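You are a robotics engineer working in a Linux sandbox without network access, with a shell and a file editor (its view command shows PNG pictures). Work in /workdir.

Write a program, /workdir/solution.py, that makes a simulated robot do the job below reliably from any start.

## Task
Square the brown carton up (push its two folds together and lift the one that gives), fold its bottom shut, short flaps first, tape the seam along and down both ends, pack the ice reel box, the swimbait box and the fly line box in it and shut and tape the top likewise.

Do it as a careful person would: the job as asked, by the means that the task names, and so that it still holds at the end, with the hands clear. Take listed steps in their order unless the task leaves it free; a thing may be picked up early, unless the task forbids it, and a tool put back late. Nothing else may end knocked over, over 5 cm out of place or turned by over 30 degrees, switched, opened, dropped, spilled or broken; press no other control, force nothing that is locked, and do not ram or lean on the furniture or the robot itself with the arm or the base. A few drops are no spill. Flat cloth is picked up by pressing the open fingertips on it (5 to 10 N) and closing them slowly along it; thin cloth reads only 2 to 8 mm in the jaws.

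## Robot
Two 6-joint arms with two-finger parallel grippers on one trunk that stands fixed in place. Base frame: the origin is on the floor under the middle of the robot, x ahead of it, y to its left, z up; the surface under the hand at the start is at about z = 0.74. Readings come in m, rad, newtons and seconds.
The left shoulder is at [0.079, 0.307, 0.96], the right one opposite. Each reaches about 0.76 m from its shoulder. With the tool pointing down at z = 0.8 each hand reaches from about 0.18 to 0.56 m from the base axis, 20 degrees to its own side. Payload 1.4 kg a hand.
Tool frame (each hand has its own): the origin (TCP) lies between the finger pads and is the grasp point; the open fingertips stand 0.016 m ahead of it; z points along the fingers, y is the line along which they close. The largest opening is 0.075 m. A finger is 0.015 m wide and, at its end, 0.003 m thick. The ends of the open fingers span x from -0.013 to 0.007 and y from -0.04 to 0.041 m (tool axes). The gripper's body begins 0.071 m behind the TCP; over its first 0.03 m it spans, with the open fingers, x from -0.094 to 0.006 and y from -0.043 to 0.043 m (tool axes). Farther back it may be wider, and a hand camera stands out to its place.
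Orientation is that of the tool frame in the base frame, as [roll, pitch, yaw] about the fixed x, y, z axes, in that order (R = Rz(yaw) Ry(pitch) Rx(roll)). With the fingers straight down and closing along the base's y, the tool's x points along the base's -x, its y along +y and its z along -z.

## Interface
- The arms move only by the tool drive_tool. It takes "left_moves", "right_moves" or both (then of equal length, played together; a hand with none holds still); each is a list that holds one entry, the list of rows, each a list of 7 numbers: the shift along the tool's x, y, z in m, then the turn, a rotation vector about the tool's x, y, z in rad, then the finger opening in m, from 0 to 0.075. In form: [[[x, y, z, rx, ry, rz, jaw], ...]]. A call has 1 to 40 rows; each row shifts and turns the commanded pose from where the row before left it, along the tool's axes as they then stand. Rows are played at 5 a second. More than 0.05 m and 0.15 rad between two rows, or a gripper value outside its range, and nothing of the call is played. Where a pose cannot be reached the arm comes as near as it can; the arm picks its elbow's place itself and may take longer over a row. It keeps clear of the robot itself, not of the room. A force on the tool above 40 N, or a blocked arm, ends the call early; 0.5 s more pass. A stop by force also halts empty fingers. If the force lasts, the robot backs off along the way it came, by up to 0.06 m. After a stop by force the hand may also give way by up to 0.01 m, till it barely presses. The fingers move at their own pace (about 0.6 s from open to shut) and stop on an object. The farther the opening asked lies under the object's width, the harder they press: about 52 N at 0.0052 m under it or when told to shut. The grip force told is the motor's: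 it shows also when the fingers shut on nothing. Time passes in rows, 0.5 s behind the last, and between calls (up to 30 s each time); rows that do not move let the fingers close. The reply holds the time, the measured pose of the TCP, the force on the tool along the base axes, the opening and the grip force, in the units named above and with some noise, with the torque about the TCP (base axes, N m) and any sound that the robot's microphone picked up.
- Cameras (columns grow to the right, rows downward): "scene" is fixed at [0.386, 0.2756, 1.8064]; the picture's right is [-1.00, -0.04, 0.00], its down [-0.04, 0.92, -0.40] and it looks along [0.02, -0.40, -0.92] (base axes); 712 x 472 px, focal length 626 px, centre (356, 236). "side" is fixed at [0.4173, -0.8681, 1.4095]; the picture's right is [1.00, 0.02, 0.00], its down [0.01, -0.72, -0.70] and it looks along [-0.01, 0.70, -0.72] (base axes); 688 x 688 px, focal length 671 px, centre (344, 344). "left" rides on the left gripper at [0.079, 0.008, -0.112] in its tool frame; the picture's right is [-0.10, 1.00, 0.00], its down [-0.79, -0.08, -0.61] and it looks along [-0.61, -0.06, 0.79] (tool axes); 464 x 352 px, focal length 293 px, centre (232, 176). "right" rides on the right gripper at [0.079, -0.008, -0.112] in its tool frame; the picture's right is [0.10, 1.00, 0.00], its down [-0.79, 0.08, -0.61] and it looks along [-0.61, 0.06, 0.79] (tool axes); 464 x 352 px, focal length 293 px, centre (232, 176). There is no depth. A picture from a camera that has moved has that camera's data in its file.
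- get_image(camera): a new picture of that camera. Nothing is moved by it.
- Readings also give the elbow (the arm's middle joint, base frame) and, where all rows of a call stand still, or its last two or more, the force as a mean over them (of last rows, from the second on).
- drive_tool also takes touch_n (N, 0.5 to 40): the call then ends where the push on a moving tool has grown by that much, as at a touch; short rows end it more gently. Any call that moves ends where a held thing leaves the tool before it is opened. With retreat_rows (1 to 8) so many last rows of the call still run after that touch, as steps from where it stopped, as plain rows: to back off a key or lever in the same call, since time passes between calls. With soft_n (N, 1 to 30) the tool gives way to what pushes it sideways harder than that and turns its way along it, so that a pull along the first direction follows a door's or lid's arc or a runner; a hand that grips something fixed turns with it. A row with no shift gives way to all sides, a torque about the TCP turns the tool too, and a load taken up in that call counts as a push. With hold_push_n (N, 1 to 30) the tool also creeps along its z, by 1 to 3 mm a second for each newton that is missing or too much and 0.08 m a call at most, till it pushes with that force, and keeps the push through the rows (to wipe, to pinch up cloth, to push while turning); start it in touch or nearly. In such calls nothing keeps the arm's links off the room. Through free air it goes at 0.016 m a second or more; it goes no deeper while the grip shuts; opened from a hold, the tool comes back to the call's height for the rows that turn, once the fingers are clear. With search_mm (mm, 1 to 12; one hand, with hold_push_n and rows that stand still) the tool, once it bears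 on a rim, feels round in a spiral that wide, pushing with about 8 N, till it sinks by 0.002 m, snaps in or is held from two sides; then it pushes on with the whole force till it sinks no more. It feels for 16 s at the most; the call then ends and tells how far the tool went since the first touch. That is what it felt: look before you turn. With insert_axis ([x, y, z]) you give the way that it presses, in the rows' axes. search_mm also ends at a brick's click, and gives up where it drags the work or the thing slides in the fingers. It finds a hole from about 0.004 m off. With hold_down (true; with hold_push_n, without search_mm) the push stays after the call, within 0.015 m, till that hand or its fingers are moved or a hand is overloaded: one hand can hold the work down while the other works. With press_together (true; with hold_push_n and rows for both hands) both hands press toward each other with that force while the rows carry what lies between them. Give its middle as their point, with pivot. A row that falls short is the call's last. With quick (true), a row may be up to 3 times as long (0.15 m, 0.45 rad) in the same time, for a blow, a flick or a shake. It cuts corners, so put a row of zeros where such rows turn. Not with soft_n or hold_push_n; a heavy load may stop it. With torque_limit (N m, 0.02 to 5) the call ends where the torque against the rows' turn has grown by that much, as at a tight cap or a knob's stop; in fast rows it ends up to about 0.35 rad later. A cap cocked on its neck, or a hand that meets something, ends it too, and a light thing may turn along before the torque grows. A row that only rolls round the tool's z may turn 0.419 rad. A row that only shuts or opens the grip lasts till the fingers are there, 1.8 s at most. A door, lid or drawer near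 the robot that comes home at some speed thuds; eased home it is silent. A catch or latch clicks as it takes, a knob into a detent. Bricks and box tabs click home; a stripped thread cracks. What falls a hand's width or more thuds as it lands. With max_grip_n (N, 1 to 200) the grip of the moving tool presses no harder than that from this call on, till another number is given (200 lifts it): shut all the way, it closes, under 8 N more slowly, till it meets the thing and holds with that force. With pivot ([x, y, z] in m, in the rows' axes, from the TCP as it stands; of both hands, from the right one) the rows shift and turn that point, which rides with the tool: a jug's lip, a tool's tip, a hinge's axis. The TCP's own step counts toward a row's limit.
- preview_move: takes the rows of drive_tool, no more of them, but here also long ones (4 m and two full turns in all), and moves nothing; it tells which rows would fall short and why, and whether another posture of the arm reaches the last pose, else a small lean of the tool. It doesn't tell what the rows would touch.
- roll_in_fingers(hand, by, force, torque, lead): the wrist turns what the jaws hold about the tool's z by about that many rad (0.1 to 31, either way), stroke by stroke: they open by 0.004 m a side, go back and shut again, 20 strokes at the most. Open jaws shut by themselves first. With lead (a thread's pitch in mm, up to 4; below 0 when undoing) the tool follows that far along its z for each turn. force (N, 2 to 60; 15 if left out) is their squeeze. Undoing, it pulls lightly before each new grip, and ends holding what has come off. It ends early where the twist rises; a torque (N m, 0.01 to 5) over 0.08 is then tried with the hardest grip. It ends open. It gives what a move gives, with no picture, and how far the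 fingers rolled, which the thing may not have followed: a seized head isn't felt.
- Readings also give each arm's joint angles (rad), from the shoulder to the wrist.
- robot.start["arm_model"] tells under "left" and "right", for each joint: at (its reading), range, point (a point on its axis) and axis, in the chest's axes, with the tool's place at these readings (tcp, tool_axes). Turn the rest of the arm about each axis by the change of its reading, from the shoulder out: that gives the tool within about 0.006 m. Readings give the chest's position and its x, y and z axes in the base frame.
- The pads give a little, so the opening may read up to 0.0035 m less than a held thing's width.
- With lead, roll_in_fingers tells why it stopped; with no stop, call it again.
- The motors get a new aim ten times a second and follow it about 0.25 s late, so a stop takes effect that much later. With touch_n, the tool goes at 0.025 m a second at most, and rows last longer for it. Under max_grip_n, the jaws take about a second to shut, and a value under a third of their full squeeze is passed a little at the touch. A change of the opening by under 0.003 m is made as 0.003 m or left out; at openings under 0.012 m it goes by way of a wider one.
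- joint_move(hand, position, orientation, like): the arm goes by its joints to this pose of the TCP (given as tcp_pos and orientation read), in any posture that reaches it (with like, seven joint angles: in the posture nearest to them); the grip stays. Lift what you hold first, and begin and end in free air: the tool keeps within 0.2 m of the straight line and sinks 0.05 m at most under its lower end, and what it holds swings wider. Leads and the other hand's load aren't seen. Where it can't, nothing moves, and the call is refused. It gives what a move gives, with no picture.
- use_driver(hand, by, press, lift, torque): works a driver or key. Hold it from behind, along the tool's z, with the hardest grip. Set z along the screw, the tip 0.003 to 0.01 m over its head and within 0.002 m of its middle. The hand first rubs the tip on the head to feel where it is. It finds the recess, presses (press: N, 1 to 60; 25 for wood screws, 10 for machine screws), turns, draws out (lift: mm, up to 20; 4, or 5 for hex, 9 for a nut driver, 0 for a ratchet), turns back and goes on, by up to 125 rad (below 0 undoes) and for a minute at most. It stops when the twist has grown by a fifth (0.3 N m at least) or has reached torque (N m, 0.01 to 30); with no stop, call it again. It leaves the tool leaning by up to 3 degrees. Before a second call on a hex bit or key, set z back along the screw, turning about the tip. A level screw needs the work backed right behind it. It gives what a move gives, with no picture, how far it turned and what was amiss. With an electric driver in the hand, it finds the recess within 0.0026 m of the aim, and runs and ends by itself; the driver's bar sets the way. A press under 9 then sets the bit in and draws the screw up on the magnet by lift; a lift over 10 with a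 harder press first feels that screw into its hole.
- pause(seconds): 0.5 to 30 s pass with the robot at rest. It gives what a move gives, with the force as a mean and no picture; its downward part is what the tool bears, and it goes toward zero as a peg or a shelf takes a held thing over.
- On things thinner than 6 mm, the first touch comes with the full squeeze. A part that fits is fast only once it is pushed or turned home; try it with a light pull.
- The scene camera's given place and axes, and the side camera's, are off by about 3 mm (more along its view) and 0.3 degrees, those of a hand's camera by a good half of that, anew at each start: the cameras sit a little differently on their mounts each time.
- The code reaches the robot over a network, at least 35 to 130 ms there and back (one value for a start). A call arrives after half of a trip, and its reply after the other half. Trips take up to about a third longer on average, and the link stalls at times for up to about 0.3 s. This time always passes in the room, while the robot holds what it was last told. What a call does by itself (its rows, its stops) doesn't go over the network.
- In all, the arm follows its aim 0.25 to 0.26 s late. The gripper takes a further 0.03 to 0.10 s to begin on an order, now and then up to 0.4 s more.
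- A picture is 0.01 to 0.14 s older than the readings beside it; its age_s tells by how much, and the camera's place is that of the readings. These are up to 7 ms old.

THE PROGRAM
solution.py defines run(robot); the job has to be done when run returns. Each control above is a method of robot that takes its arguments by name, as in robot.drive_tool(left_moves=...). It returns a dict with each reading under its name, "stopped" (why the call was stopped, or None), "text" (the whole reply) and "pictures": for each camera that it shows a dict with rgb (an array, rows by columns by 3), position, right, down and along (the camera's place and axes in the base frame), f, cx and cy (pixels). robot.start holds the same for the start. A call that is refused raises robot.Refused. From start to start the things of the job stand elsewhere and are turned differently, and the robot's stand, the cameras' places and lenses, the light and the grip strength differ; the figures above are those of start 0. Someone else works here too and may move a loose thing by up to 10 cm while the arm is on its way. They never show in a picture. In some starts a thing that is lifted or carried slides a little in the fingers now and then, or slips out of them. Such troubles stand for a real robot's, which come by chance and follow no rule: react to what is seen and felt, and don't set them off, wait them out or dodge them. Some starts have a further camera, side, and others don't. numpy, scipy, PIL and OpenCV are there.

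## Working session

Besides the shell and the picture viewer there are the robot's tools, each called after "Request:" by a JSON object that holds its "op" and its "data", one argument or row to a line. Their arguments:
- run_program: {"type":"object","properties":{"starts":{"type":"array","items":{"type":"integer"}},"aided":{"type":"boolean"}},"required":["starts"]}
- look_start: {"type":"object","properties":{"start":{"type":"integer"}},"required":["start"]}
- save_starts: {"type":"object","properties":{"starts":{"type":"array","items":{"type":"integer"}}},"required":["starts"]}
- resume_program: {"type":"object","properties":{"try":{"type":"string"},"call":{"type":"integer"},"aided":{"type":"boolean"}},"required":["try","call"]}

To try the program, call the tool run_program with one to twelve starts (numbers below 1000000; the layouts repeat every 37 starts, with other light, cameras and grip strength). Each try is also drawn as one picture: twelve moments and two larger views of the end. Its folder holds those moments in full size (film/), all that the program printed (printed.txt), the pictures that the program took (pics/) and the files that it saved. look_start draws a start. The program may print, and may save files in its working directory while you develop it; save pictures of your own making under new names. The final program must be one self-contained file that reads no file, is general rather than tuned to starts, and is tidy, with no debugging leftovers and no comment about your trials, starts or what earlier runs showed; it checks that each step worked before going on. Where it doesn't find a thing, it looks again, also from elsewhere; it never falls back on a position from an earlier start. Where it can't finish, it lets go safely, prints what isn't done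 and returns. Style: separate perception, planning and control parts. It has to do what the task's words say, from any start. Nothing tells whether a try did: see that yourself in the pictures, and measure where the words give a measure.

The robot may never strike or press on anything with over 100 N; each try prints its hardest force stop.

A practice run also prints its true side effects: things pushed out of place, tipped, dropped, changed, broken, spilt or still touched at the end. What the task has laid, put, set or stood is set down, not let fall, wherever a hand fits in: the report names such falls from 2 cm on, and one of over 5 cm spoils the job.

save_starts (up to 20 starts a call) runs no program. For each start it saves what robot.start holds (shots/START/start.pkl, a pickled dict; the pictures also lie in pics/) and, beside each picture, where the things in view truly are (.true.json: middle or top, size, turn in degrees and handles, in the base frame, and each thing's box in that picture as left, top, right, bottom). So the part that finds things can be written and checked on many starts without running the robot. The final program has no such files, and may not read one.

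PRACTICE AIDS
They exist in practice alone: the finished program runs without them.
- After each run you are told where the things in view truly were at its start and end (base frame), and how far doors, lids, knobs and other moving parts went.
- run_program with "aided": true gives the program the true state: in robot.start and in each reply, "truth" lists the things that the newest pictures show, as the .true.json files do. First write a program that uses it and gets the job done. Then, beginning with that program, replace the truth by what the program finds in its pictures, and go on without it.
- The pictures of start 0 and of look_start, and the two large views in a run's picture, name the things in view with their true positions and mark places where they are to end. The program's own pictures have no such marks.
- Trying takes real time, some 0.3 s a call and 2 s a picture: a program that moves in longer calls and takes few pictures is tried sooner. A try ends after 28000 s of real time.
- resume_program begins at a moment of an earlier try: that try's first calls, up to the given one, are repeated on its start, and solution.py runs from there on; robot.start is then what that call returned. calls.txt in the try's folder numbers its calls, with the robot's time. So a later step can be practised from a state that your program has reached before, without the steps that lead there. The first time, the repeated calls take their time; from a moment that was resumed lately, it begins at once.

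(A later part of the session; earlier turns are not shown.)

```bash
cd /workdir; cut -c1-300 runs/087_start34/log.txt | grep "squeeze_carry\|LOC brown\|fly" | sed 's/w8[0-9]?* b.* @/@/'; ls runs/087_start34/*.png
```

```text
[360 653s]    fit fly line box 19 20 0.95
[360 653s] LOC fly line box (0.695,0.137,0.757,85) ['sc', 'si'] err[-0.1  3.6  0.5] +1.1d tilt0 
[364 659s]    fit fly line box 92 96 0.96
[364 659s] LOC fly line box (0.691,0.134,0.757,85) ['sc', 'si', 'le'] err[-3.5  1.5  0.5] +1.2d tilt0 
[365 665s]    MOVED fly line box [0.695, 0.133, 0.757] 84.0 -> [0.572, 0.142, 0.757] 92.0 0
[367 665s]    fit fly line box 6 6 1.00
[372 670s]    fit fly line box 63 71 0.89
[372 670s] LOC fly line box (0.570,0.145,0.757,93) ['le', 'sc', 'si'] err[-2.4  3.   0.5] +0.7d tilt0 
[379 679s] LOC brown carton (0.415,-0.193,0.867,-37) ['sc', 'si', 'le', 'ri'] err[-2.4  0.7  1. ] -0.2d lean2.7 up[-0.  0. -0.  0.]  @0.466,-0.135,0.866 y143 t90
[384 688s] LOC brown carton (0.385,-0.045,0.867,-78) ['sc', 'si', 'le', 'ri'] err[-1.   0.8  1. ] +0.2d lean2.9 up[-0. -0. -1.  0.]  @0.462,-0.033,0.866 y102 t90
[390 696s] LOC brown carton (0.385,-0.045,0.867,-78) ['sc', 'si', 'le', 'ri'] err[-1.2  0.4  1. ] -0.0d lean2.6 up[-0. -0. -1.  0.]  @0.462,-0.033,0.866 y102 t90
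[391 698s] squeeze_carry:2832 | l[0.418 0.067 0.934] e[-4. -1.  1.] 0.5d F[ 1. -0.  0.] g75 | r[ 0.457 -0.149  0.933] e[ 1. -0. -2.] 0.6d F[ 3.  0. -0.] g75 @0.462,-0.033,0.866 y102 t90
[392 699s] squeeze_carry:2832 | l[0.423 0.052 0.935] e[-6.  5. -5.] 3.0d F[-2.  4.  0.] g75 f1:rw-3 | r[ 0.454 -0.134  0.934] e[ 5. -7. -8.] 2.7d F[ 1. -4. -2.] g75 f0:lw-6 @0.462,-0.034,0.867 y102 t90
[393 701s] squeeze_carry:2832 | l[0.414 0.053 0.964] e[-5.  4. -7.] 2.5d F[ 0.  4. -1.] g75 f1:rw-2 | r[ 0.446 -0.134  0.963] e[  7.  -7. -10.] 3.4d F[ 3. -4. -0.] g75 f0:lw-5 @0.463,-0.032,0.901 y102 t104
[394 703s] squeeze_carry:2832 | l[0.378 0.052 0.99 ] e[-6.  6. -8.] 3.7d F[ 1.  3. -1.] g75 f1:rbf+3 f1:rw-2 | r[ 0.41  -0.135  0.982] e[ 8. -7. -9.] 3.5d F[ 2. -4. -1.] g75 f0:lw-5 @0.449,-0.027,0.942 y102 t130
[395 705s] squeeze_carry:2832 | l[0.338 0.05  0.976] e[ -6.   8. -11.] 4.5d F[-0.  4. -1.] g75 f1:rbf+1 f1:rw-2 | r[ 0.375 -0.136  0.965] e[ 9. -5. -5.] 3.3d F[ 0. -4. -0.] g75 f0:lw-6 @0.425,-0.025,0.951 y103 t153
[396 707s] squeeze_carry:2832 | l[0.311 0.051 0.94 ] e[ -6.   9. -11.] 4.4d F[0. 3. 1.] g75 f1:rbf+1 f1:rw-2 | r[ 0.346 -0.136  0.931] e[ 8. -5. -2.] 3.2d F[ 1. -4.  2.] g75 f0:lw-4 @0.397,-0.024,0.924 y102 t163
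[397 708s] squeeze_carry:2832 | l[0.297 0.05  0.906] e[ -7.   9. -10.] 4.4d F[-1.  4.  1.] g75 f1:rbf-0 f1:rw-2 | r[ 0.333 -0.137  0.895] e[ 8. -5. -2.] 3.1d F[ 2. -3.  1.] g75 f0:lw-5 @0.380,-0.025,0.899 y103 t178
[398 710s] squeeze_carry:2832 | l[0.296 0.063 0.905] e[-3. -4.  3.] 0.8d F[-0. -1. -1.] g75 | r[ 0.339 -0.15   0.893] e[ 1. -0. -1.] 0.3d F[-1.  1.  0.] g75 @0.377,-0.025,0.895 y104 t180
[399 712s] squeeze_carry:2832 | l[0.278 0.079 0.924] e[-2. -3.  3.] 0.7d F[ 0. -2.  1.] g75 | r[ 0.328 -0.176  0.902] e[ 2.  0. -1.] 0.1d F[ 1.  0. -1.] g75 @0.377,-0.025,0.895 y104 t180
[407 719s] LOC brown carton (0.375,-0.021,0.818,-76) ['le', 'ri', 'sc', 'si'] err[-1.3  1.1  0.1] +0.2d lean2.3 up[-0. -0.  0.  1.]  @0.377,-0.025,0.895 y104 t180
[414 727s] LOC brown carton (0.374,-0.021,0.818,-76) ['sc', 'si', 'le', 'ri'] err[-2.   1.4  0.1] -0.1d lean2.3 up[-0. -0.  0.  1.]  @0.377,-0.025,0.895 y104 t180
[415 729s] squeeze_carry:2832 | l[0.417 0.104 0.918] e[-0.  1.  3.] 0.7d F[-0.  0.  1.] g75 | r[ 0.46  -0.121  0.912] e[ 1. -0. -2.] 0.3d F[ 2.  0. -0.] g75 @0.377,-0.025,0.895 y104 t180
[416 730s] squeeze_carry:2832 | l[0.421 0.089 0.92 ] e[-2.  5. -1.] 1.3d F[-2.  4. -0.] g75 f1:rtf-4 | r[ 0.455 -0.105  0.915] e[ 4. -5. -6.] 2.0d F[-0. -4. -0.] g75 f1:ltf-3 @0.377,-0.022,0.895 y104 t180
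[417 732s] squeeze_carry:2832 | l[0.416 0.09  0.948] e[-1.  4. -3.] 1.4d F[ 1.  4. -0.] g75 f1:rtf-3 | r[ 0.447 -0.104  0.943] e[ 4. -5. -7.] 2.2d F[ 3. -4. -1.] g75 f1:ltf-4 @0.370,-0.020,0.904 y103 t163
[418 734s] squeeze_carry:2832 | l[0.386 0.086 0.974] e[-1.  1.  2.] 1.2d F[ 2. -0.  1.] g75 | r[ 0.411 -0.101  0.961] e[ 1. -0. -2.] 0.4d F[ 1. -0. -0.] g75 @0.411,-0.001,0.895 y102 t180
[419 736s] squeeze_carry:2832 | l[0.352 0.086 0.963] e[-2.  2.  2.] 1.1d F[1. 1. 0.] g75 | r[ 0.378 -0.102  0.944] e[ 1. -1. -2.] 0.5d F[2. 0. 1.] g75 @0.411,-0.001,0.895 y102 t180
[420 738s] squeeze_carry:2832 | l[0.335 0.091 0.932] e[-0.  1.  2.] 0.6d F[ 0. -0.  0.] g75 | r[ 0.36  -0.094  0.92 ] e[5. 1. 6.] 2.6d F[-0. -2.  4.] g75 @0.413,0.002,0.895 y102 t180
[421 739s] squeeze_carry:2832 | l[0.33  0.096 0.901] e[1. 3. 3.] 0.4d F[ 0. -1.  2.] g75 f1:rbf+1 f1:rw+0 | r[ 0.365 -0.087  0.911] e[16.  5. 30.] 10.8d F[-3. -5. 13.] g74 f4:fbf-1 f4:lw+3 @0.420,0.011,0.895 y103 t180
[422 740s] squeeze_carry:2832 | l[0.329 0.115 0.892] e[1. 0. 3.] 0.3d F[ 1. -0. -0.] g75 | r[ 0.369 -0.101  0.91 ] e[10. 10. 34.] 11.8d F[-3.  0. 14.] g74 f4:fbf+2 f4:lw+1 @0.423,0.000,0.902 y103 t176
[423 742s] squeeze_carry:2832 | l[0.313 0.135 0.906] e[2. 0. 3.] 0.3d F[ 1. -0.  0.] g75 | r[ 0.349 -0.137  0.888] e[ 3. -0.  1.] 0.4d F[ 0.  0. -1.] g75 @0.421,0.010,0.895 y103 t180
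[431 747s] LOC brown carton (0.418,0.013,0.818,-77) ['le', 'ri', 'sc', 'si'] err[-1.9  0.5  0.1] -0.2d lean2.2 up[0. 0. 0. 0.]  @0.421,0.010,0.895 y103 t180
[437 755s] LOC brown carton (0.419,0.013,0.818,-77) ['sc', 'si', 'le', 'ri'] err[-1.3  0.4  0.2] +0.1d lean2.0 up[0. 0. 0. 1.]  @0.421,0.010,0.895 y103 t180
[442 761s] LOC brown carton (0.359,-0.028,0.818,-82) ['sc', 'si', 'le', 'ri'] err[-2.  -0.3  0.1] +0.4d lean2.2 up[0. 1. 0. 1.]  @0.361,-0.031,0.895 y98 t180
[448 768s] LOC brown carton (0.358,-0.028,0.818,-82) ['sc', 'si', 'le', 'ri'] err[-2.1 -0.   0.1] +0.3d lean2.6 up[0. 0. 0. 1.]  @0.361,-0.031,0.895 y98 t180
[449 770s] squeeze_carry:2832 | l[0.414 0.091 0.918] e[-1.  0.  4.] 0.6d F[-1.  0.  0.] g75 | r[ 0.438 -0.127  0.911] e[ 1. -2. -0.] 0.4d F[ 1. -0.  0.] g75 @0.361,-0.031,0.895 y98 t180
[450 771s] squeeze_carry:2832 | l[0.417 0.077 0.92 ] e[-1.  5. -1.] 1.6d F[-2.  2. -0.] g75 f1:rtf-3 | r[ 0.436 -0.11   0.912] e[ 3. -8. -6.] 2.3d F[-2. -2. -0.] g75 f1:ltf-3 @0.361,-0.029,0.896 y98 t180
[451 773s] squeeze_carry:2832 | l[0.415 0.08  0.946] e[-1.  5. -5.] 1.6d F[-0.  3. -2.] g75 f1:rtf-3 | r[ 0.43  -0.106  0.94 ] e[ 3. -7. -7.] 2.5d F[ 3. -3. -0.] g75 f1:ltf-4 @0.357,-0.025,0.905 y97 t165
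[452 775s] squeeze_carry:2832 | l[0.391 0.087 0.968] e[-1.  6. -4.] 1.5d F[1. 3. 0.] g75 f1:rtf-3 | r[ 0.402 -0.1    0.959] e[ 2. -7. -6.] 2.2d F[ 0. -3. -1.] g75 f1:ltf-4 @0.352,-0.014,0.899 y94 t140
[453 777s] squeeze_carry:2832 | l[0.367 0.095 0.958] e[ 1.  5. -1.] 1.7d F[1. 4. 1.] g75 f1:rtf-3 | r[ 0.374 -0.092  0.944] e[ 3. -8. -7.] 3.0d F[ 1. -4.  0.] g75 f1:ltf-3 @0.339,-0.004,0.895 y93 t143
[454 779s] squeeze_carry:2832 | l[0.358 0.111 0.925] e[ 4.  7. -2.] 2.5d F[-0.  5.  2.] g75 f1:rw-2 f0:rtf-3 | r[ 0.37  -0.077  0.926] e[14. -8.  6.] 4.7d F[ 1. -5.  3.] g75 f1:lw-2 f1:ltf-3 @0.337,0.009,0.894 y94 t143
[455 780s] squeeze_carry:2832 | l[0.356 0.118 0.893] e[ 5.  7. -3.] 2.8d F[-0.  5.  1.] g75 f0:rw-3 | r[ 0.374 -0.068  0.906] e[23. -7. 17.] 7.1d F[ -0. -10.  10.] g75 f0:lw-6 f0:ltf+0 @0.348,0.017,0.898 y93 t148
[456 782s] squeeze_carry:2832 | l[0.355 0.13  0.891] e[-1. -1.  3.] 0.8d F[ 0. -1. -1.] g75 | r[ 0.365 -0.075  0.9  ] e[12. 11. 21.] 5.4d F[-0.  1.  6.] g75 f1:lw+1 @0.337,0.017,0.895 y93 t144
[457 783s] squeeze_carry:2832 | l[0.344 0.155 0.905] e[1. 1. 2.] 0.2d F[ 1.  0. -0.] g75 | r[ 0.336 -0.104  0.897] e[1. 1. 0.] 0.3d F[0. 1. 0.] g75 @0.345,0.022,0.792 y88 t90
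[465 788s] LOC brown carton (0.420,0.023,0.792,-92) ['le', 'ri', 'sc', 'si'] err[-1.4 -0.1  0.3] +0.0d lean2.2 up[1. 1. 1. 1.]  @0.345,0.022,0.792 y88 t90
runs/087_start34/film.png
```

```bash
cd /workdir && ls src dev && wc -l src/*.py && cat src/45_plan_carry.py && cat src/70_job.py
```

```text
dev:
at.sh
body.py
cal.py
cal1.py
cal2.py
crop.py
dry.py
dry_extra.py
dryrun.py
ed.py
fake.py
find.py
fitarm.py
fits.py
flaps.py
handview.py
items.py
lab.py
last.sh
lay.pkl
layouts.py
leaf.pkl
leaf.py
log.sh
maps.py
mk.sh
mont.py
nose.py
old44_turned.py
pack.py
plan.py
rect.py
refit.py
roll.py
scenes.py
st1.py
st10.py
st11.py
st12.py
st13.py
st14.py
st15.py
st16.py
st17.py
st18.py
st19.py
st2.py
st20.py
st21.py
st22.py
st23.py
st24.py
st25.py
st26.py
st27.py
st28.py
st3.py
st4.py
st5.py
st6.py
st7.py
st8.py
st9.py
sum.py
sum2.py
t.py
table.pkl
tail.py
tapeview.py
tip.py
tip2.py
tip3.py
tip4.py
vis.py
wrap.py

src:
10_geometry.py
20_arm.py
22_shapes.py
25_clearance.py
30_vision.py
32_finding.py
40_scene.py
42_plan_looks.py
43_plan_flat.py
44_plan_flaps.py
45_plan_carry.py
46_plan_items.py
47_plan_gun.py
48_plan_tape.py
49_plan_places.py
60_rig.py
62_lookout.py
70_job.py
   124 src/10_geometry.py
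    91 src/20_arm.py
   205 src/22_shapes.py
   118 src/25_clearance.py
   205 src/30_vision.py
   320 src/32_finding.py
   151 src/40_scene.py
    80 src/42_plan_looks.py
   119 src/43_plan_flat.py
   182 src/44_plan_flaps.py
   112 src/45_plan_carry.py
   182 src/46_plan_items.py
    74 src/47_plan_gun.py
   129 src/48_plan_tape.py
   123 src/49_plan_places.py
   179 src/60_rig.py
   186 src/62_lookout.py
   464 src/70_job.py
  3044 total
# ----------------------------------------------------------------------------------------------
# Planning: moving and turning the squared carton
# ----------------------------------------------------------------------------------------------

def carry_way(thing, goal, lift):
    """Poses from where a thing is to a goal, a little over the table all the way. It rolls about a level axis."""
    shares, tipping = np.linspace(0, 1, 9), cross(goal[2, :3], thing.frame[2, :3])
    roll = unit(tipping + 1e-9) * np.arccos(np.clip(goal[2, :3] @ thing.frame[2, :3], -1, 1))
    way = between(thing.frame, goal @ pose(axes=rot(-roll)), shares) @ pose(axes=rot(shares[:, None] * roll))
    return shifted(thing.resting(way), lift * Z)


def way_room(scene, carton, ways):
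    """How far the carton stays from other things and from the robot's body, on one way or on each of several."""
    points = apply(ways, at(carton, pose()).hull().rim(0, 0.04))
    return clearance(with_radii(points, np.zeros(points.shape[-2])), scene.blocks(CARTON) + TRUNK).min(axis=0)


def sliding_ways(hand, carton, grips, goal):
    """For each grip, the carton's way along the table."""
    return np.repeat(carry_way(carton, goal, 0.002)[:, None], len(grips), axis=1)


def swinging_ways(hand, carton, grips, goal, lift=0.04):
    """For each grip, a way through the air on which the arm's joints turn evenly."""
    ends = [arm_posture(hand, shifted(frame, lift * Z) @ grips)[0] for frame in (carton.frame, goal)]
    ways = arm_forward(hand, np.linspace(*ends, 17))[0] @ inverse(grips)
    return shifted(carton.resting(ways), lift * Z)


def plan_pinch(scene, goals, ways_to=sliding_ways):
    """The worth, the hand, its grip on an upper flap, where it comes from, and the carton's way to one of the goals.

    The first goals are preferred.
    """
    carton, plans = scene.carton, []
    all_grips, all_hovers, fits = pinches(carton)
    hull, leeway = at(carton, pose()).hull(), max(0.01 - way_room(scene, carton, carton.frame[None]), 0)
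    for hand in HANDS:
        first = pinch_worths(scene, hand, carton.frame @ all_grips, carton.frame @ all_hovers, fits)
        good = np.argsort(-first)[:min(np.sum(first > LEAST), 400)]
        for rank, goal in enumerate(goals if len(good) else ()):
            ends = pinch_worths(scene, hand, goal @ all_grips[good], goal @ all_hovers[good], first[good])
            order = np.argsort(-ends)[:40]
            grips, hovers = all_grips[good[order]], all_hovers[good[order]]
            ways = ways_to(hand, carton, grips, goal)
            links = arm_balls(hand, ways @ grips, 0)[..., LINKS, :]
            from_links = (hull.distance(apply(inverse(ways), links[..., :3])) - links[..., 3]).min(axis=(0, 2))
            room = np.minimum(way_room(scene, carton, ways[::2]) + leeway, from_links - 0.004)
            score = worth(hand, ways[::2] @ grips, 0.01, scene.blocks(CARTON) + [TABLE_BLOCK],
                          score=np.minimum(ends[order], PER_METRE * room))
            k = score.argmax()
            plans.append((score[k] - 0.002 * rank, hand, grips[k], hovers[k], np.concatenate([ways[:, k], goal[None]])))
    return plans[best(vec(0, *[plan[0] for plan in plans]), "move the carton") - 1]


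class Pads:
    """Candidate poses that set a pad of the open hand on a wall, so near its edge that the other finger is beyond it.

    The carton hangs between two pads as from a stiff hinge. They take it by the corner that stays uppermost
    in a roll, and turn with it only till it would tip by itself.
    """

    SHARES = np.clip(np.arange(-1, 10) / 8, 0, 1)

    def __init__(self, scene, hand, side, up):
        carton = scene.carton
        round_about, tilt, finger = grid(np.arange(0, 360, 10) * DEG, np.arange(25, 51, 5) * DEG, vec(-1, 1))
        inward = swung(cross(Z, side), Z, round_about)
        along, closing = swung(inward, -side, tilt), finger[:, None] * swung(-side, -inward, tilt)
        spot = side * OUTSIDE / 2 + np.clip(np.round(carton.frame[2, :3] + up), 0.021 - OUTSIDE / 2, (0, 0.0575, 0.068))
        slips = np.interp(self.SHARES, (0, 0.1, 0.65, 1), (0, 0.1, 0.1, 0.45)) * SHUT
        self.hand, self.side, self.blocks = hand, side, scene.blocks(CARTON) + [TABLE_BLOCK]
        self.points = PAD_EDGE * np.where(finger[:, None] > 0, 1, (1, -1, 1))
        grips = placed(self.points, tool_axes(along, cross(closing, along)), spot)
        grips = [turned(grips, slip * cross(carton.frame[2, :3], up), spot) for slip in slips]
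        self.grips = carton.seats[int(side[0] < 0)] @ np.array(grips)
        self.besides = shifted(self.grips[[0, -1]], 0.012 * side)
        self.hovers = self.besides @ pose(-0.03 * Z)
        fits = clearance(moved_balls(self.besides, both_fingers(OPEN)), carton.solids).min(axis=0) > 0.007
        self.score = worth(hand, [carton.frame @ self.hovers[0]], OPEN, self.blocks + [carton.hull()], score=AMPLE * fits)

    def tools(self, way):
        """The candidates' poses as they come to the wall, carry the carton along a way and leave."""
        coming, leaving = ([way[end] @ poses[end] for poses in (self.hovers, self.besides, self.grips)] for end in (0, -1))
        return np.array([*coming, *way[:, None] @ self.grips, *leaving[::-1]])

    def worths(self, way):
        tools = [*(way[:, None] @ shifted(self.grips, -0.012 * self.side))[1::2], way[-1] @ self.hovers[1]]
        return worth(self.hand, tools, OPEN, self.blocks, score=self.score)

    def stroke(self, way, index):
        forces = np.pad(-SQUEEZE * way[:, :3, :3] @ self.side, ((3, 3), (0, 0)))
        return Stroke(self.hand, self.tools(way)[:, index], forces, self.points[index])


def plan_squeeze(scene, goals):
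    """The worth, the strokes and the goal of a move of the carton between both hands, which hold its end walls."""
    carton = scene.carton
    pair = {hand: Pads(scene, hand, X * SIDE[hand] * np.sign(carton.frame[1, 0]), goals[0][2, :3]) for hand in HANDS}

    def carry(rank):
        way = np.concatenate([carton.frame[None], carry_way(carton, goals[rank], 0.008), goals[rank][None]])
        room = PER_METRE * way_room(scene, carton, way[2:])
        picks, score = best_pair({hand: pads.tools(way)[4:13:4] for hand, pads in pair.items()},
                                 {hand: np.minimum(pads.worths(way), room) for hand, pads in pair.items()},
                                 dict.fromkeys(HANDS, OPEN), "take the carton between them", count=20)
        return score - 0.002 * rank, [pair[hand].stroke(way, picks[hand]) for hand in HANDS], goals[rank]

    return best_plan(carry, range(len(goals)))


# ----------------------------------------------------------------------------------------------
# Control: the job, step by step
# ----------------------------------------------------------------------------------------------

class Job:
    def __init__(self, robot):
        self.scene = Scene()
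        self.rig = Rig(robot, self.scene)
        self.lookout = Lookout(self.rig)
        self.squaring_place = self.squaring_worth = self.gun_home = self.taken_from = None
        self.gun_taken, self.taped, self.packed = False, False, {}

    def steps(self):
        return [("finding the things", self.survey),
                ("making room", self.make_room),
                ("laying the carton straight", self.lay_straight),
                ("squaring the carton up", self.square_up),
                ("standing the carton bottom up", self.stand_up),
                ("folding the bottom's short flaps", self.shut_shorts),
                ("folding the bottom's long flaps", self.shut_longs),
                ("taping the bottom", self.seal),
                ("turning the carton over", self.turn_over),
                *[("packing the " + name, functools.partial(self.pack, name)) for name in PACKING],
                ("folding the top's short flaps", self.shut_shorts),
                ("folding the top's long flaps", self.shut_longs),
                ("taping the top", self.seal),
                ("putting the tape gun back", self.return_gun)]

    def achieve(self, done, act, attempts=4):
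        """Act until a check is passed; after a mishap, back out and take stock before going on."""
        for attempt in range(attempts):
            try:
                if done():
                    return
                act()
            except Mishap as mishap:
                print("trying again:", mishap)
                self.recover(closely=attempt > 0 or not isinstance(mishap, Moved))
        if not done():
            raise Stuck("too many attempts have failed")

    def clear_hands(self):
        """Back out of the work, lay down what is held and draw the arms back."""
        rig = self.rig
        for _ in range(3):
            with contextlib.suppress(Mishap):
                rig.withdraw()
                for hand, (name, _) in list(rig.held.items()):
                    if name == GUN:
                        self.lay_gun(self.taken_from)
                    else:
                        self.set_down(hand, self.taken_from)
                return rig.rest(*HANDS)

    def recover(self, closely):
        self.clear_hands()
        views, fallen = self.lookout.views(), self.rig.fallen
        with contextlib.suppress(Mishap):
            self.lookout.relocate_carton(views, closely)
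            for name in [GUN, *ITEMS]:
                if name in fallen and name in ITEMS and self.lookout.sees_inside("left", name):
                    self.note_packed(name)
                elif name in fallen:
                    self.lookout.find_anew(name, views)
                elif name in self.scene.things:
                    self.lookout.locate(name, views)

    def approach(self, name, goals, opening=None):
        """Bring hands to poses near a thing and look again. Gives the small shift that the new look asks for."""
        before = self.scene.things[name].frame
        for hand, goal in goals.items():
            self.rig.travel(hand, goal, opening[hand] if isinstance(opening, dict) else opening)
        now = self.lookout.locate(name, self.lookout.views(*goals)).frame
        distance, angle = gap(before, now)
        if distance > 0.015 or angle > 6 * DEG:
            raise Moved(f"the {name} is not where it was")
        return now @ inverse(before)

    def survey(self):
        self.lookout.survey()
        self.gun_home = self.scene.things[GUN].frame

    # Boxes

    def take(self, name, hand, grip):
        rig, box = self.rig, self.scene.things[name]
        tool = self.approach(name, {hand: shifted(box.frame @ grip, HOVER * Z)}, OPEN) @ box.frame @ grip
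        rig.follow({hand: [shifted(tool, 0.03 * Z), tool]}, 0.08)
        rig.set_fingers(hand, 0, force=12, rows=6)
        if abs(rig.gap(hand) - width_in(box, grip) + 0.002) > 0.006:
            rig.set_fingers(hand, OPEN)
            raise Mishap(f"the grip has missed the {name}")
        self.taken_from = rig.hold(hand, name, grip, tool)
        rig.follow({hand: [shifted(tool, 0.025 * Z)]}, 0.08)

    def transfer(self, name, goals):
        try:
            hand, grip, goal = plan_transfer(self.scene, name, goals)
        except Mishap:
            return self.pull(name)
        self.take(name, hand, grip)
        self.set_down(hand, goal)

    def set_down(self, hand, goal):
        rig, (name, grip) = self.rig, self.rig.held[hand]
        rig.travel(hand, shifted(goal @ grip, 0.025 * Z))
        rig.follow({hand: [shifted(goal @ grip, -0.001 * Z)]}, 0.05)
        rig.release(hand)
        rig.set_fingers(hand, OPEN)
        self.scene.put(at(self.scene.things[name], goal))
        rig.follow({hand: [shifted(goal @ grip, HOVER * Z)]})
        self.lookout.locate(name, self.lookout.views(hand))

    def pull(self, name):
        stroke, way = plan_pull(self.scene, name)
        self.rig.play(stroke.moved(self.approach(name, {stroke.hand: stroke.tools[0]}, 0)), speed=0.05)
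        thing = self.scene.things[name]
        self.scene.put(at(thing, shifted(thing.frame, way)))
        self.lookout.inspect(name, [stroke.hand])

    def make_room(self):
        self.squaring_place, self.squaring_worth = plan_squaring_place(self.scene.without(*ITEMS))
        self.clear_way(0.012)

    def clear_way(self, leeway=0.025):
        """Set aside any box that lies where the carton is to go; someone may have moved one there."""
        views = self.lookout.views()
        for name in [GUN, *ITEMS]:
            self.lookout.locate(name, views)
        self.park(lambda name: intrusion(self.scene.things[name], needed_room(self.scene, self.squaring_place)) < leeway)

    def park(self, lies_well):
        """Take the boxes that fail a test to where they are out of the way and in easy reach."""
        scene, needed = self.scene, needed_room(self.scene, self.squaring_place)
        for name in sorted(ITEMS, key=lambda name: -scene.things[name].frame[1, 3]):
            self.achieve(lambda: lies_well(name), lambda: self.transfer(name, parking_spots(scene, name, needed)))

    # The flat carton

    def lay_straight(self):
        def lies_straight():
            place, enough = self.scene.carton.place(), min(0.15, 0.7 * self.squaring_worth)
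            distance, angle = gap(place, self.squaring_place)
            return (distance < 0.012 and angle < 3 * DEG or squaring_worths(self.scene, place[None])[0] > enough
                    and stand_up_worth(self.scene, place) > enough)

        self.achieve(lies_straight, lambda: self.slide(lying(self.squaring_place, FLAT)), attempts=7)

    def slide(self, goal):
        strokes, reached = plan_slide(self.scene, goal)
< truncated lines 379-381 >
...ut(at(self.scene.carton, shift @ reached))
        self.lookout.locate(CARTON, self.lookout.views(*HANDS))

    def square_up(self):
        self.clear_way()
        self.achieve(lambda: abs(self.scene.carton.lean) < 20 * DEG, self.square, attempts=5)

    def square(self):
        if self.scene.carton.is_flat():
            self.lay_straight()
        rig, carton = self.rig, self.scene.carton
        squaring = Squaring(carton.place(), carton.lean + SHUT)
        self.approach(CARTON, squaring.beside(0.035), {"left": 0, "right": OPEN})
        squaring.place = self.scene.carton.place()
        rig.follow({hand: [squaring.beside(0.015)[hand], tool] for hand, tool in squaring.beside(-0.006).items()}, 0.05)
        squaring.levels = {hand: np.clip(apply(rig.at(hand), point)[2] - TABLE, -0.006, 0.004)
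                           for hand, point in (("left", TIP), ("right", PAD_EDGE))}
        rig.play(*squaring.lift(), speed=0.05)
        rig.follow({"right": [squaring.steady()]}, 0.04)
        rig.follow({"left": [squaring.prop(0.014, 0.01), squaring.prop(0.09, 0.12)]})
        rig.follow({"right": squaring.overbend()}, 0.04)
        rig.pause(8)
        rig.follow({"right": squaring.release()}, 0.06)
        squared, *others = opening_stages(squaring.place)
        self.scene.put(squared)
        self.lookout.inspect(CARTON, HANDS, *others)

    # Moving the carton

    def stand_up(self):
        self.clear_way()
        self.achieve(lambda: self.scene.carton.stands(), self.tip_up, attempts=6)

    def tip_up(self):
        if planned_worth(plan_stand_up, self.scene) < 2 * LEAST:
            self.squeeze_carry(*plan_squeeze(self.scene, lying_places(self.scene)[:12])[1:])
        self.pinch_carry(*plan_stand_up(self.scene)[1:])

    def clasp(self, clasp, shift):
        self.rig.follow({clasp.hand: shift @ clasp.tools}, 0.06)
        self.rig.set_fingers(clasp.hand, clasp.shut, clasp.force, rows=5)
        if self.rig.gap(clasp.hand) < BOARD / 3:
            raise Mishap("the grip has missed the flap")

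    def unclasp(self, clasp):
        self.rig.set_fingers(clasp.hand, min(max(clasp.opening, self.rig.gap(clasp.hand) + 0.02), OPEN), rows=3)

    def pinch_carry(self, hand, grip, hover, way):
        rig, carton = self.rig, self.scene.carton
        rig.make_way(hand, way @ grip)
        clasp = Clasp(hand, [carton.frame @ hover, carton.frame @ grip])
        self.clasp(clasp, self.approach(CARTON, {hand: clasp.tools[0]}, clasp.opening))
        rig.follow({hand: way[:-1] @ grip}, 0.08, 0.45)
        rig.follow({hand: way[-1:] @ grip}, 0.04)
        self.unclasp(clasp)
        self.scene.put(at(carton, way[-1]))
        rig.follow({hand: [way[-1] @ hover]})
        self.lookout.inspect(CARTON)

    def bring_to(self, places, distance=0.018, angle=6 * DEG):
        """Slide the standing carton to one of the first of these poses: by a free flap, or else by two walls."""
        scene, goals = self.scene, self.scene.carton.resting(places[:12])

        def is_there():
            scene.put(scene.carton.like(goals[0]))
            distances, angles = gap(scene.carton.frame, goals)
            return np.any((distances < distance) & (angles < angle))

        def slide():
            try:
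                plan = plan_pinch(scene, goals)[1:]
            except Mishap:
                return self.slide(goals[0])
            self.pinch_carry(*plan)

        with contextlib.suppress(Stuck):
            self.achieve(is_there, slide, attempts=3)

    def plan_at(self, places, planner, *tolerances):
        """Plan work on the carton at the first of some places; if the arms are cramped there, at the best of the others."""
        self.bring_to(places, *tolerances)
        if planned_worth(planner, self.scene) < 1.5 * LEAST:
            self.bring_to(best_place(self.scene, places, planner)[None], 0.008, 3 * DEG)
        return planner(self.scene)[1:]

    def turn_over(self):
        self.clear_way()
        with contextlib.suppress(Stuck):
            self.park(functools.partial(is_handy, self.scene))
        self.scene.put(self.scene.carton.other_end())
        self.taped = False
        self.achieve(lambda: self.scene.carton.stands(), self.roll, attempts=6)

    def roll(self):
        places = rolling_places(self.scene)
        self.squeeze_carry(*self.plan_at(places, plan_roll, 0.025, 8 * DEG))

    def squeeze_carry(self, strokes, goal):
        shift = self.approach(CARTON, {stroke.hand: stroke.tools[0] for stroke in strokes}, OPEN)
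        self.rig.play(*[stroke.moved(shift) for stroke in strokes], speed=0.05, spin=0.3)
        unmoved = self.scene.carton
        self.scene.put(at(unmoved, shift @ goal))
        self.lookout.inspect(CARTON, HANDS, unmoved)

    # Flaps

    def shut_shorts(self):
        def is_square():
            return abs(self.scene.carton.lean) < 4 * DEG + 0.2 * self.scene.carton.upper[:2].max()

        self.achieve(is_square, self.tuck)
        for index in SHORTS:
            self.achieve(lambda: self.scene.carton.upper[index] > FOLDED, lambda: self.fold(index))
            self.achieve(lambda: self.scene.carton.upper[index] > 82 * DEG, lambda: self.crease(index))

    def shut_longs(self):
        for index in LONGS:
            self.achieve(lambda: self.scene.carton.upper[index] > 35 * DEG, lambda: self.fold(index))

    def tuck(self):
        rig, (clasps, ways) = self.rig, self.plan_at(taping_places(self.scene), plan_tuck)
        shift = self.approach(CARTON, {clasp.hand: clasp.tools[0] for clasp in clasps}, PINCH_OPENING)
        for clasp in clasps:
            self.clasp(clasp, shift)
        rig.follow({hand: shift @ way[:-3] for hand, way in ways.items()}, 0.04, 0.3)
        rig.pause(4)
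        rig.follow({hand: shift @ way[-3:-1] for hand, way in ways.items()}, 0.04, 0.3)
        for clasp in clasps:
            self.unclasp(clasp)
        rig.follow({hand: shift @ way[-1:] for hand, way in ways.items()}, 0.06)
        self.scene.put(self.scene.carton.changed(lean=0.3 * self.scene.carton.lean))
        self.lookout.inspect_flaps(clasps[0].hand, [0], SPRINGS_TO * TUCK)

    def fold(self, index):
        strokes, comes, leaves = self.plan_at(taping_places(self.scene), functools.partial(plan_fold, index=index))
        shift, back = self.approach(CARTON, comes, 0), int(SPRINGS_TO * len(strokes[0].tools))
        self.rig.play(*[stroke.moved(shift) for stroke in strokes], speed=0.04, spin=0.4)
        self.rig.pause(4)
        self.rig.follow({stroke.hand: shift @ [*stroke.tools[:back - 1:-1], leaves[stroke.hand]] for stroke in strokes}, 0.06)
        self.lookout.inspect_flaps(strokes[0].hand, [index], SPRINGS_TO * BENDS[index])

    def crease(self, index):
        """Folded card springs back, so a short flap is pinched far down against its wall for a while."""
        clasp, = self.plan_at(taping_places(self.scene), functools.partial(plan_straddle, index=index))
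        shift = self.approach(CARTON, {clasp.hand: clasp.tools[0]}, clasp.opening)
        self.clasp(clasp, shift)
        self.rig.pause(9)
        self.unclasp(clasp)
        self.rig.follow({clasp.hand: shift @ clasp.tools[::-1]}, 0.08)
        self.lookout.inspect_flaps(clasp.hand, [index], SHUT)

    # The tape gun

    def take_gun(self, grip):
        rig, gun = self.rig, self.scene.things[GUN]
        tool = self.approach(GUN, {"right": shifted(gun.frame @ grip, GUN_HOVER * Z)}, GUN_OPENING) @ gun.frame @ grip
        rig.follow({"right": [shifted(tool, 0.03 * Z), tool]}, 0.08, still=1)
        rig.set_fingers("right", 0, rows=5)
        if abs(rig.gap("right") - width_in(gun, grip)) > 0.004:
            rig.set_fingers("right", GUN_OPENING)
            raise Mishap("the grip has missed the " + GUN)
        self.taken_from = rig.hold("right", GUN, grip, tool)
        if not self.gun_taken:
            self.gun_home, self.gun_taken = self.taken_from, True
        rig.follow({"right": [tool, shifted(tool, 0.03 * Z)]}, 0.06)

    def lay_gun(self, goal):
        rig, tool = self.rig, goal @ self.rig.held["right"][1]
        rig.travel("right", shifted(tool, 0.03 * Z))
        rig.follow({"right": [tool]}, 0.04)
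        rig.release("right")
        rig.follow({"right": [tool]}, 0.04)
        rig.set_fingers("right", GUN_OPENING)
        self.scene.put(at(self.scene.things[GUN], goal))
        rig.follow({"right": [shifted(tool, GUN_HOVER * Z)]})
        if goal[2, 2] > 0.99:
            self.lookout.locate(GUN, self.lookout.views("right"))

    def shift_gun(self, goals):
        """Lay the gun down at one of these poses; one that has fallen is first drawn into reach and righted."""
        fallen_over = quarters_over(self.scene.things[GUN].frame) != 0
        try:
            grip, goal = plan_gun_shift(self.scene, righting_poses(self.scene) if fallen_over else goals)
        except NoWay:
            return self.pull(GUN)
        self.take_gun(grip)
        self.lay_gun(goal)
        if fallen_over:
            self.rig.rest("right")
            self.lookout.find_anew(GUN, [self.lookout.look_over("right", *goal[:2, 3])] + self.lookout.views())

    def fetch_gun(self, grip):
        """The grip for taping is mostly out of reach, so the gun is first laid down turned."""
        scene = self.scene
        self.achieve(lambda: gun_worth(scene, scene.things[GUN].frame, grip)[0] > 2 * LEAST,
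                     lambda: self.shift_gun(gun_stands(scene, self.gun_home, grip)), attempts=7)
        self.take_gun(grip)

    def return_gun(self):
        def is_home():
            distance, angle = gap(self.scene.things[GUN].frame, self.gun_home)
            return distance < 0.03 and angle < 18 * DEG and GUN not in self.rig.fallen

        self.achieve(is_home, lambda: self.shift_gun(gun_spots(self.scene, around(self.gun_home, 0.016, 12 * DEG), 0.003)[::5]),
                     attempts=7)
        self.rig.rest(*HANDS)

    # Taping

    def seal(self):
        self.achieve(lambda: self.taped and self.lookout.inspect_tape(), self.tape, attempts=5)

    def tape(self):
        self.shut_longs()
        rig, (taping,) = self.rig, self.plan_at(taping_places(self.scene), plan_taping)
        self.fetch_gun(taping.grip)
        rig.travel("right", shifted(taping.stroke("start").tools[0], 0.04 * Z))
        taping = Taping(self.scene, [self.lookout.inspect_load("right", from_aside=True)])
        rig.follow({"right": taping.stroke("start").tools[:1]}, 0.06)
        self.begin_strip(taping)
        self.end_strip(taping)
        self.taped = True
        self.lay_gun(self.taken_from)

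    def roll_on(self, *strokes, **manner):
        """Lay tape, which must be heard to come off the roll before anything is heard to part."""
        self.rig.heard.clear()
        self.rig.play(*strokes, **manner)
        sounds = [sound for sound in self.rig.heard if sound in ("rip", "snap")]
        if sounds[:1] != ["rip"]:
            raise Mishap("the tape has parted" if sounds else "the tape has not taken hold")

    def begin_strip(self, taping):
        """The left hand shuts the long flaps and holds them till the tape is up one end and over the corner."""
        rig = self.rig
        self.approach(CARTON, {"left": taping.pressed(0, [OVER_FLAPS], [0]).tools[0]}, OPEN)
        for opening, height, push in ((OPEN, 0.04, 0), (0.06, 0.028, 5), (0.04, 0.013, 10), (HOLD_OPENING, 0, HOLD_PUSHES[0])):
            rig.openings["left"] = opening
            rig.play(taping.pressed(0, [height], [push]), speed=0.04, still=1)
        if taping.left_over_top(0, rig.at("left")) > 0.01:
            raise Mishap("the long flaps do not shut")
        self.scene.put(self.scene.carton.folded(range(4), SHUT))
        if self.lookout.read_flaps(self.lookout.views("left"), LONGS) < 60 * DEG:
            raise Mishap("a long flap has slipped past the fingers")
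        leaving = taping.pressed(0, [0, OVER_FLAPS], [0, 0])
        self.roll_on(taping.stroke("start"), speed=0.035, still=2)
        self.lookout.glance(CARTON, self.lookout.views("left"))
        self.roll_on(taping.stroke("corner"), speed=0.035)
        rig.play(leaving, speed=0.08)
        self.lookout.glance(CARTON, self.lookout.views("left"))
        rig.rest("left")

    def end_strip(self, taping):
        rig = self.rig
        self.roll_on(taping.stroke("seam"), speed=0.04)
        rig.travel("left", taping.pressed(1, [OVER_TOP], [0]).tools[0], HOLD_OPENING)
        self.lookout.glance(CARTON, self.lookout.views("left"))
        rig.play(taping.pressed(1, [0, 0], [0, HOLD_PUSHES[1]]), speed=0.05)
        self.roll_on(*taping.backed("end"), speed=0.03)
        rig.play(*taping.backed("cut"), speed=0.03, spin=0.25)
        rig.play(taping.pressed(1, [0, OVER_TOP], [0, 0]), speed=0.08)
        rig.rest("left")

    # Packing

    def pack(self, name):
        self.achieve(lambda: name in self.packed, lambda: self.put_in(name), attempts=6)

    def put_in(self, name):
        rig, scene = self.rig, self.scene
        level = FLOOR + (max(self.packed.values()) if len(self.packed) == 2 else 0)
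        planner, tolerances = functools.partial(plan_packing, name=name, level=level), (0.025, 10 * DEG)
        self.bring_to(packing_places(scene), *tolerances)
        if not planned_worth(planner, scene) and (stands := packing_stands(scene, name, level)):
            return self.transfer(name, stands)
        hand, grip, way = self.plan_at(packing_places(scene), planner, *tolerances)
        self.take(name, hand, grip)
        self.approach(CARTON, {hand: way[0] @ grip})
        grip = self.lookout.inspect_load(hand)
        tools = plan_packing(scene, name, level, (hand, grip))[3] @ grip
        rig.travel(hand, tools[0])
        try:
            rig.follow({hand: tools[1:3]}, 0.06)
            if rig.follow({hand: tools[3:]}, 0.03, touch_n=10) and rig.at(hand)[2, 3] > tools[-1, 2, 3] + 0.008:
                raise Mishap("the hand has caught on the carton")
            rig.release(hand)
            rig.set_fingers(hand, rig.gap(hand) + 0.008)
        finally:
            rig.follow({hand: [tool for tool in tools[::-1] if tool[2, 3] > rig.at(hand)[2, 3]] or tools[:1]}, 0.08)
        if not self.lookout.sees_inside(hand, name):
            rig.fallen.add(name)
            raise Mishap(f"the {name} is not in the carton")
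        self.note_packed(name)

    def note_packed(self, name):
        box = self.scene.things.pop(name)
        self.rig.fallen.discard(name)
        self.packed[name] = 2 * box.solids[0].half[np.abs(box.frame[2, :3]).argmax()]


def run(robot):
    job = Job(robot)
    steps = job.steps()
    for index, (_, step) in enumerate(steps):
        try:
            step()
        except (Stuck, Mishap) as trouble:
            print(f"Giving up: {trouble}. Not done:", ", ".join(name for name, _ in steps[index:]) + ".")
            with contextlib.suppress(Stuck):
                job.clear_hands()
            return
    print("The carton is packed and taped shut.")
```

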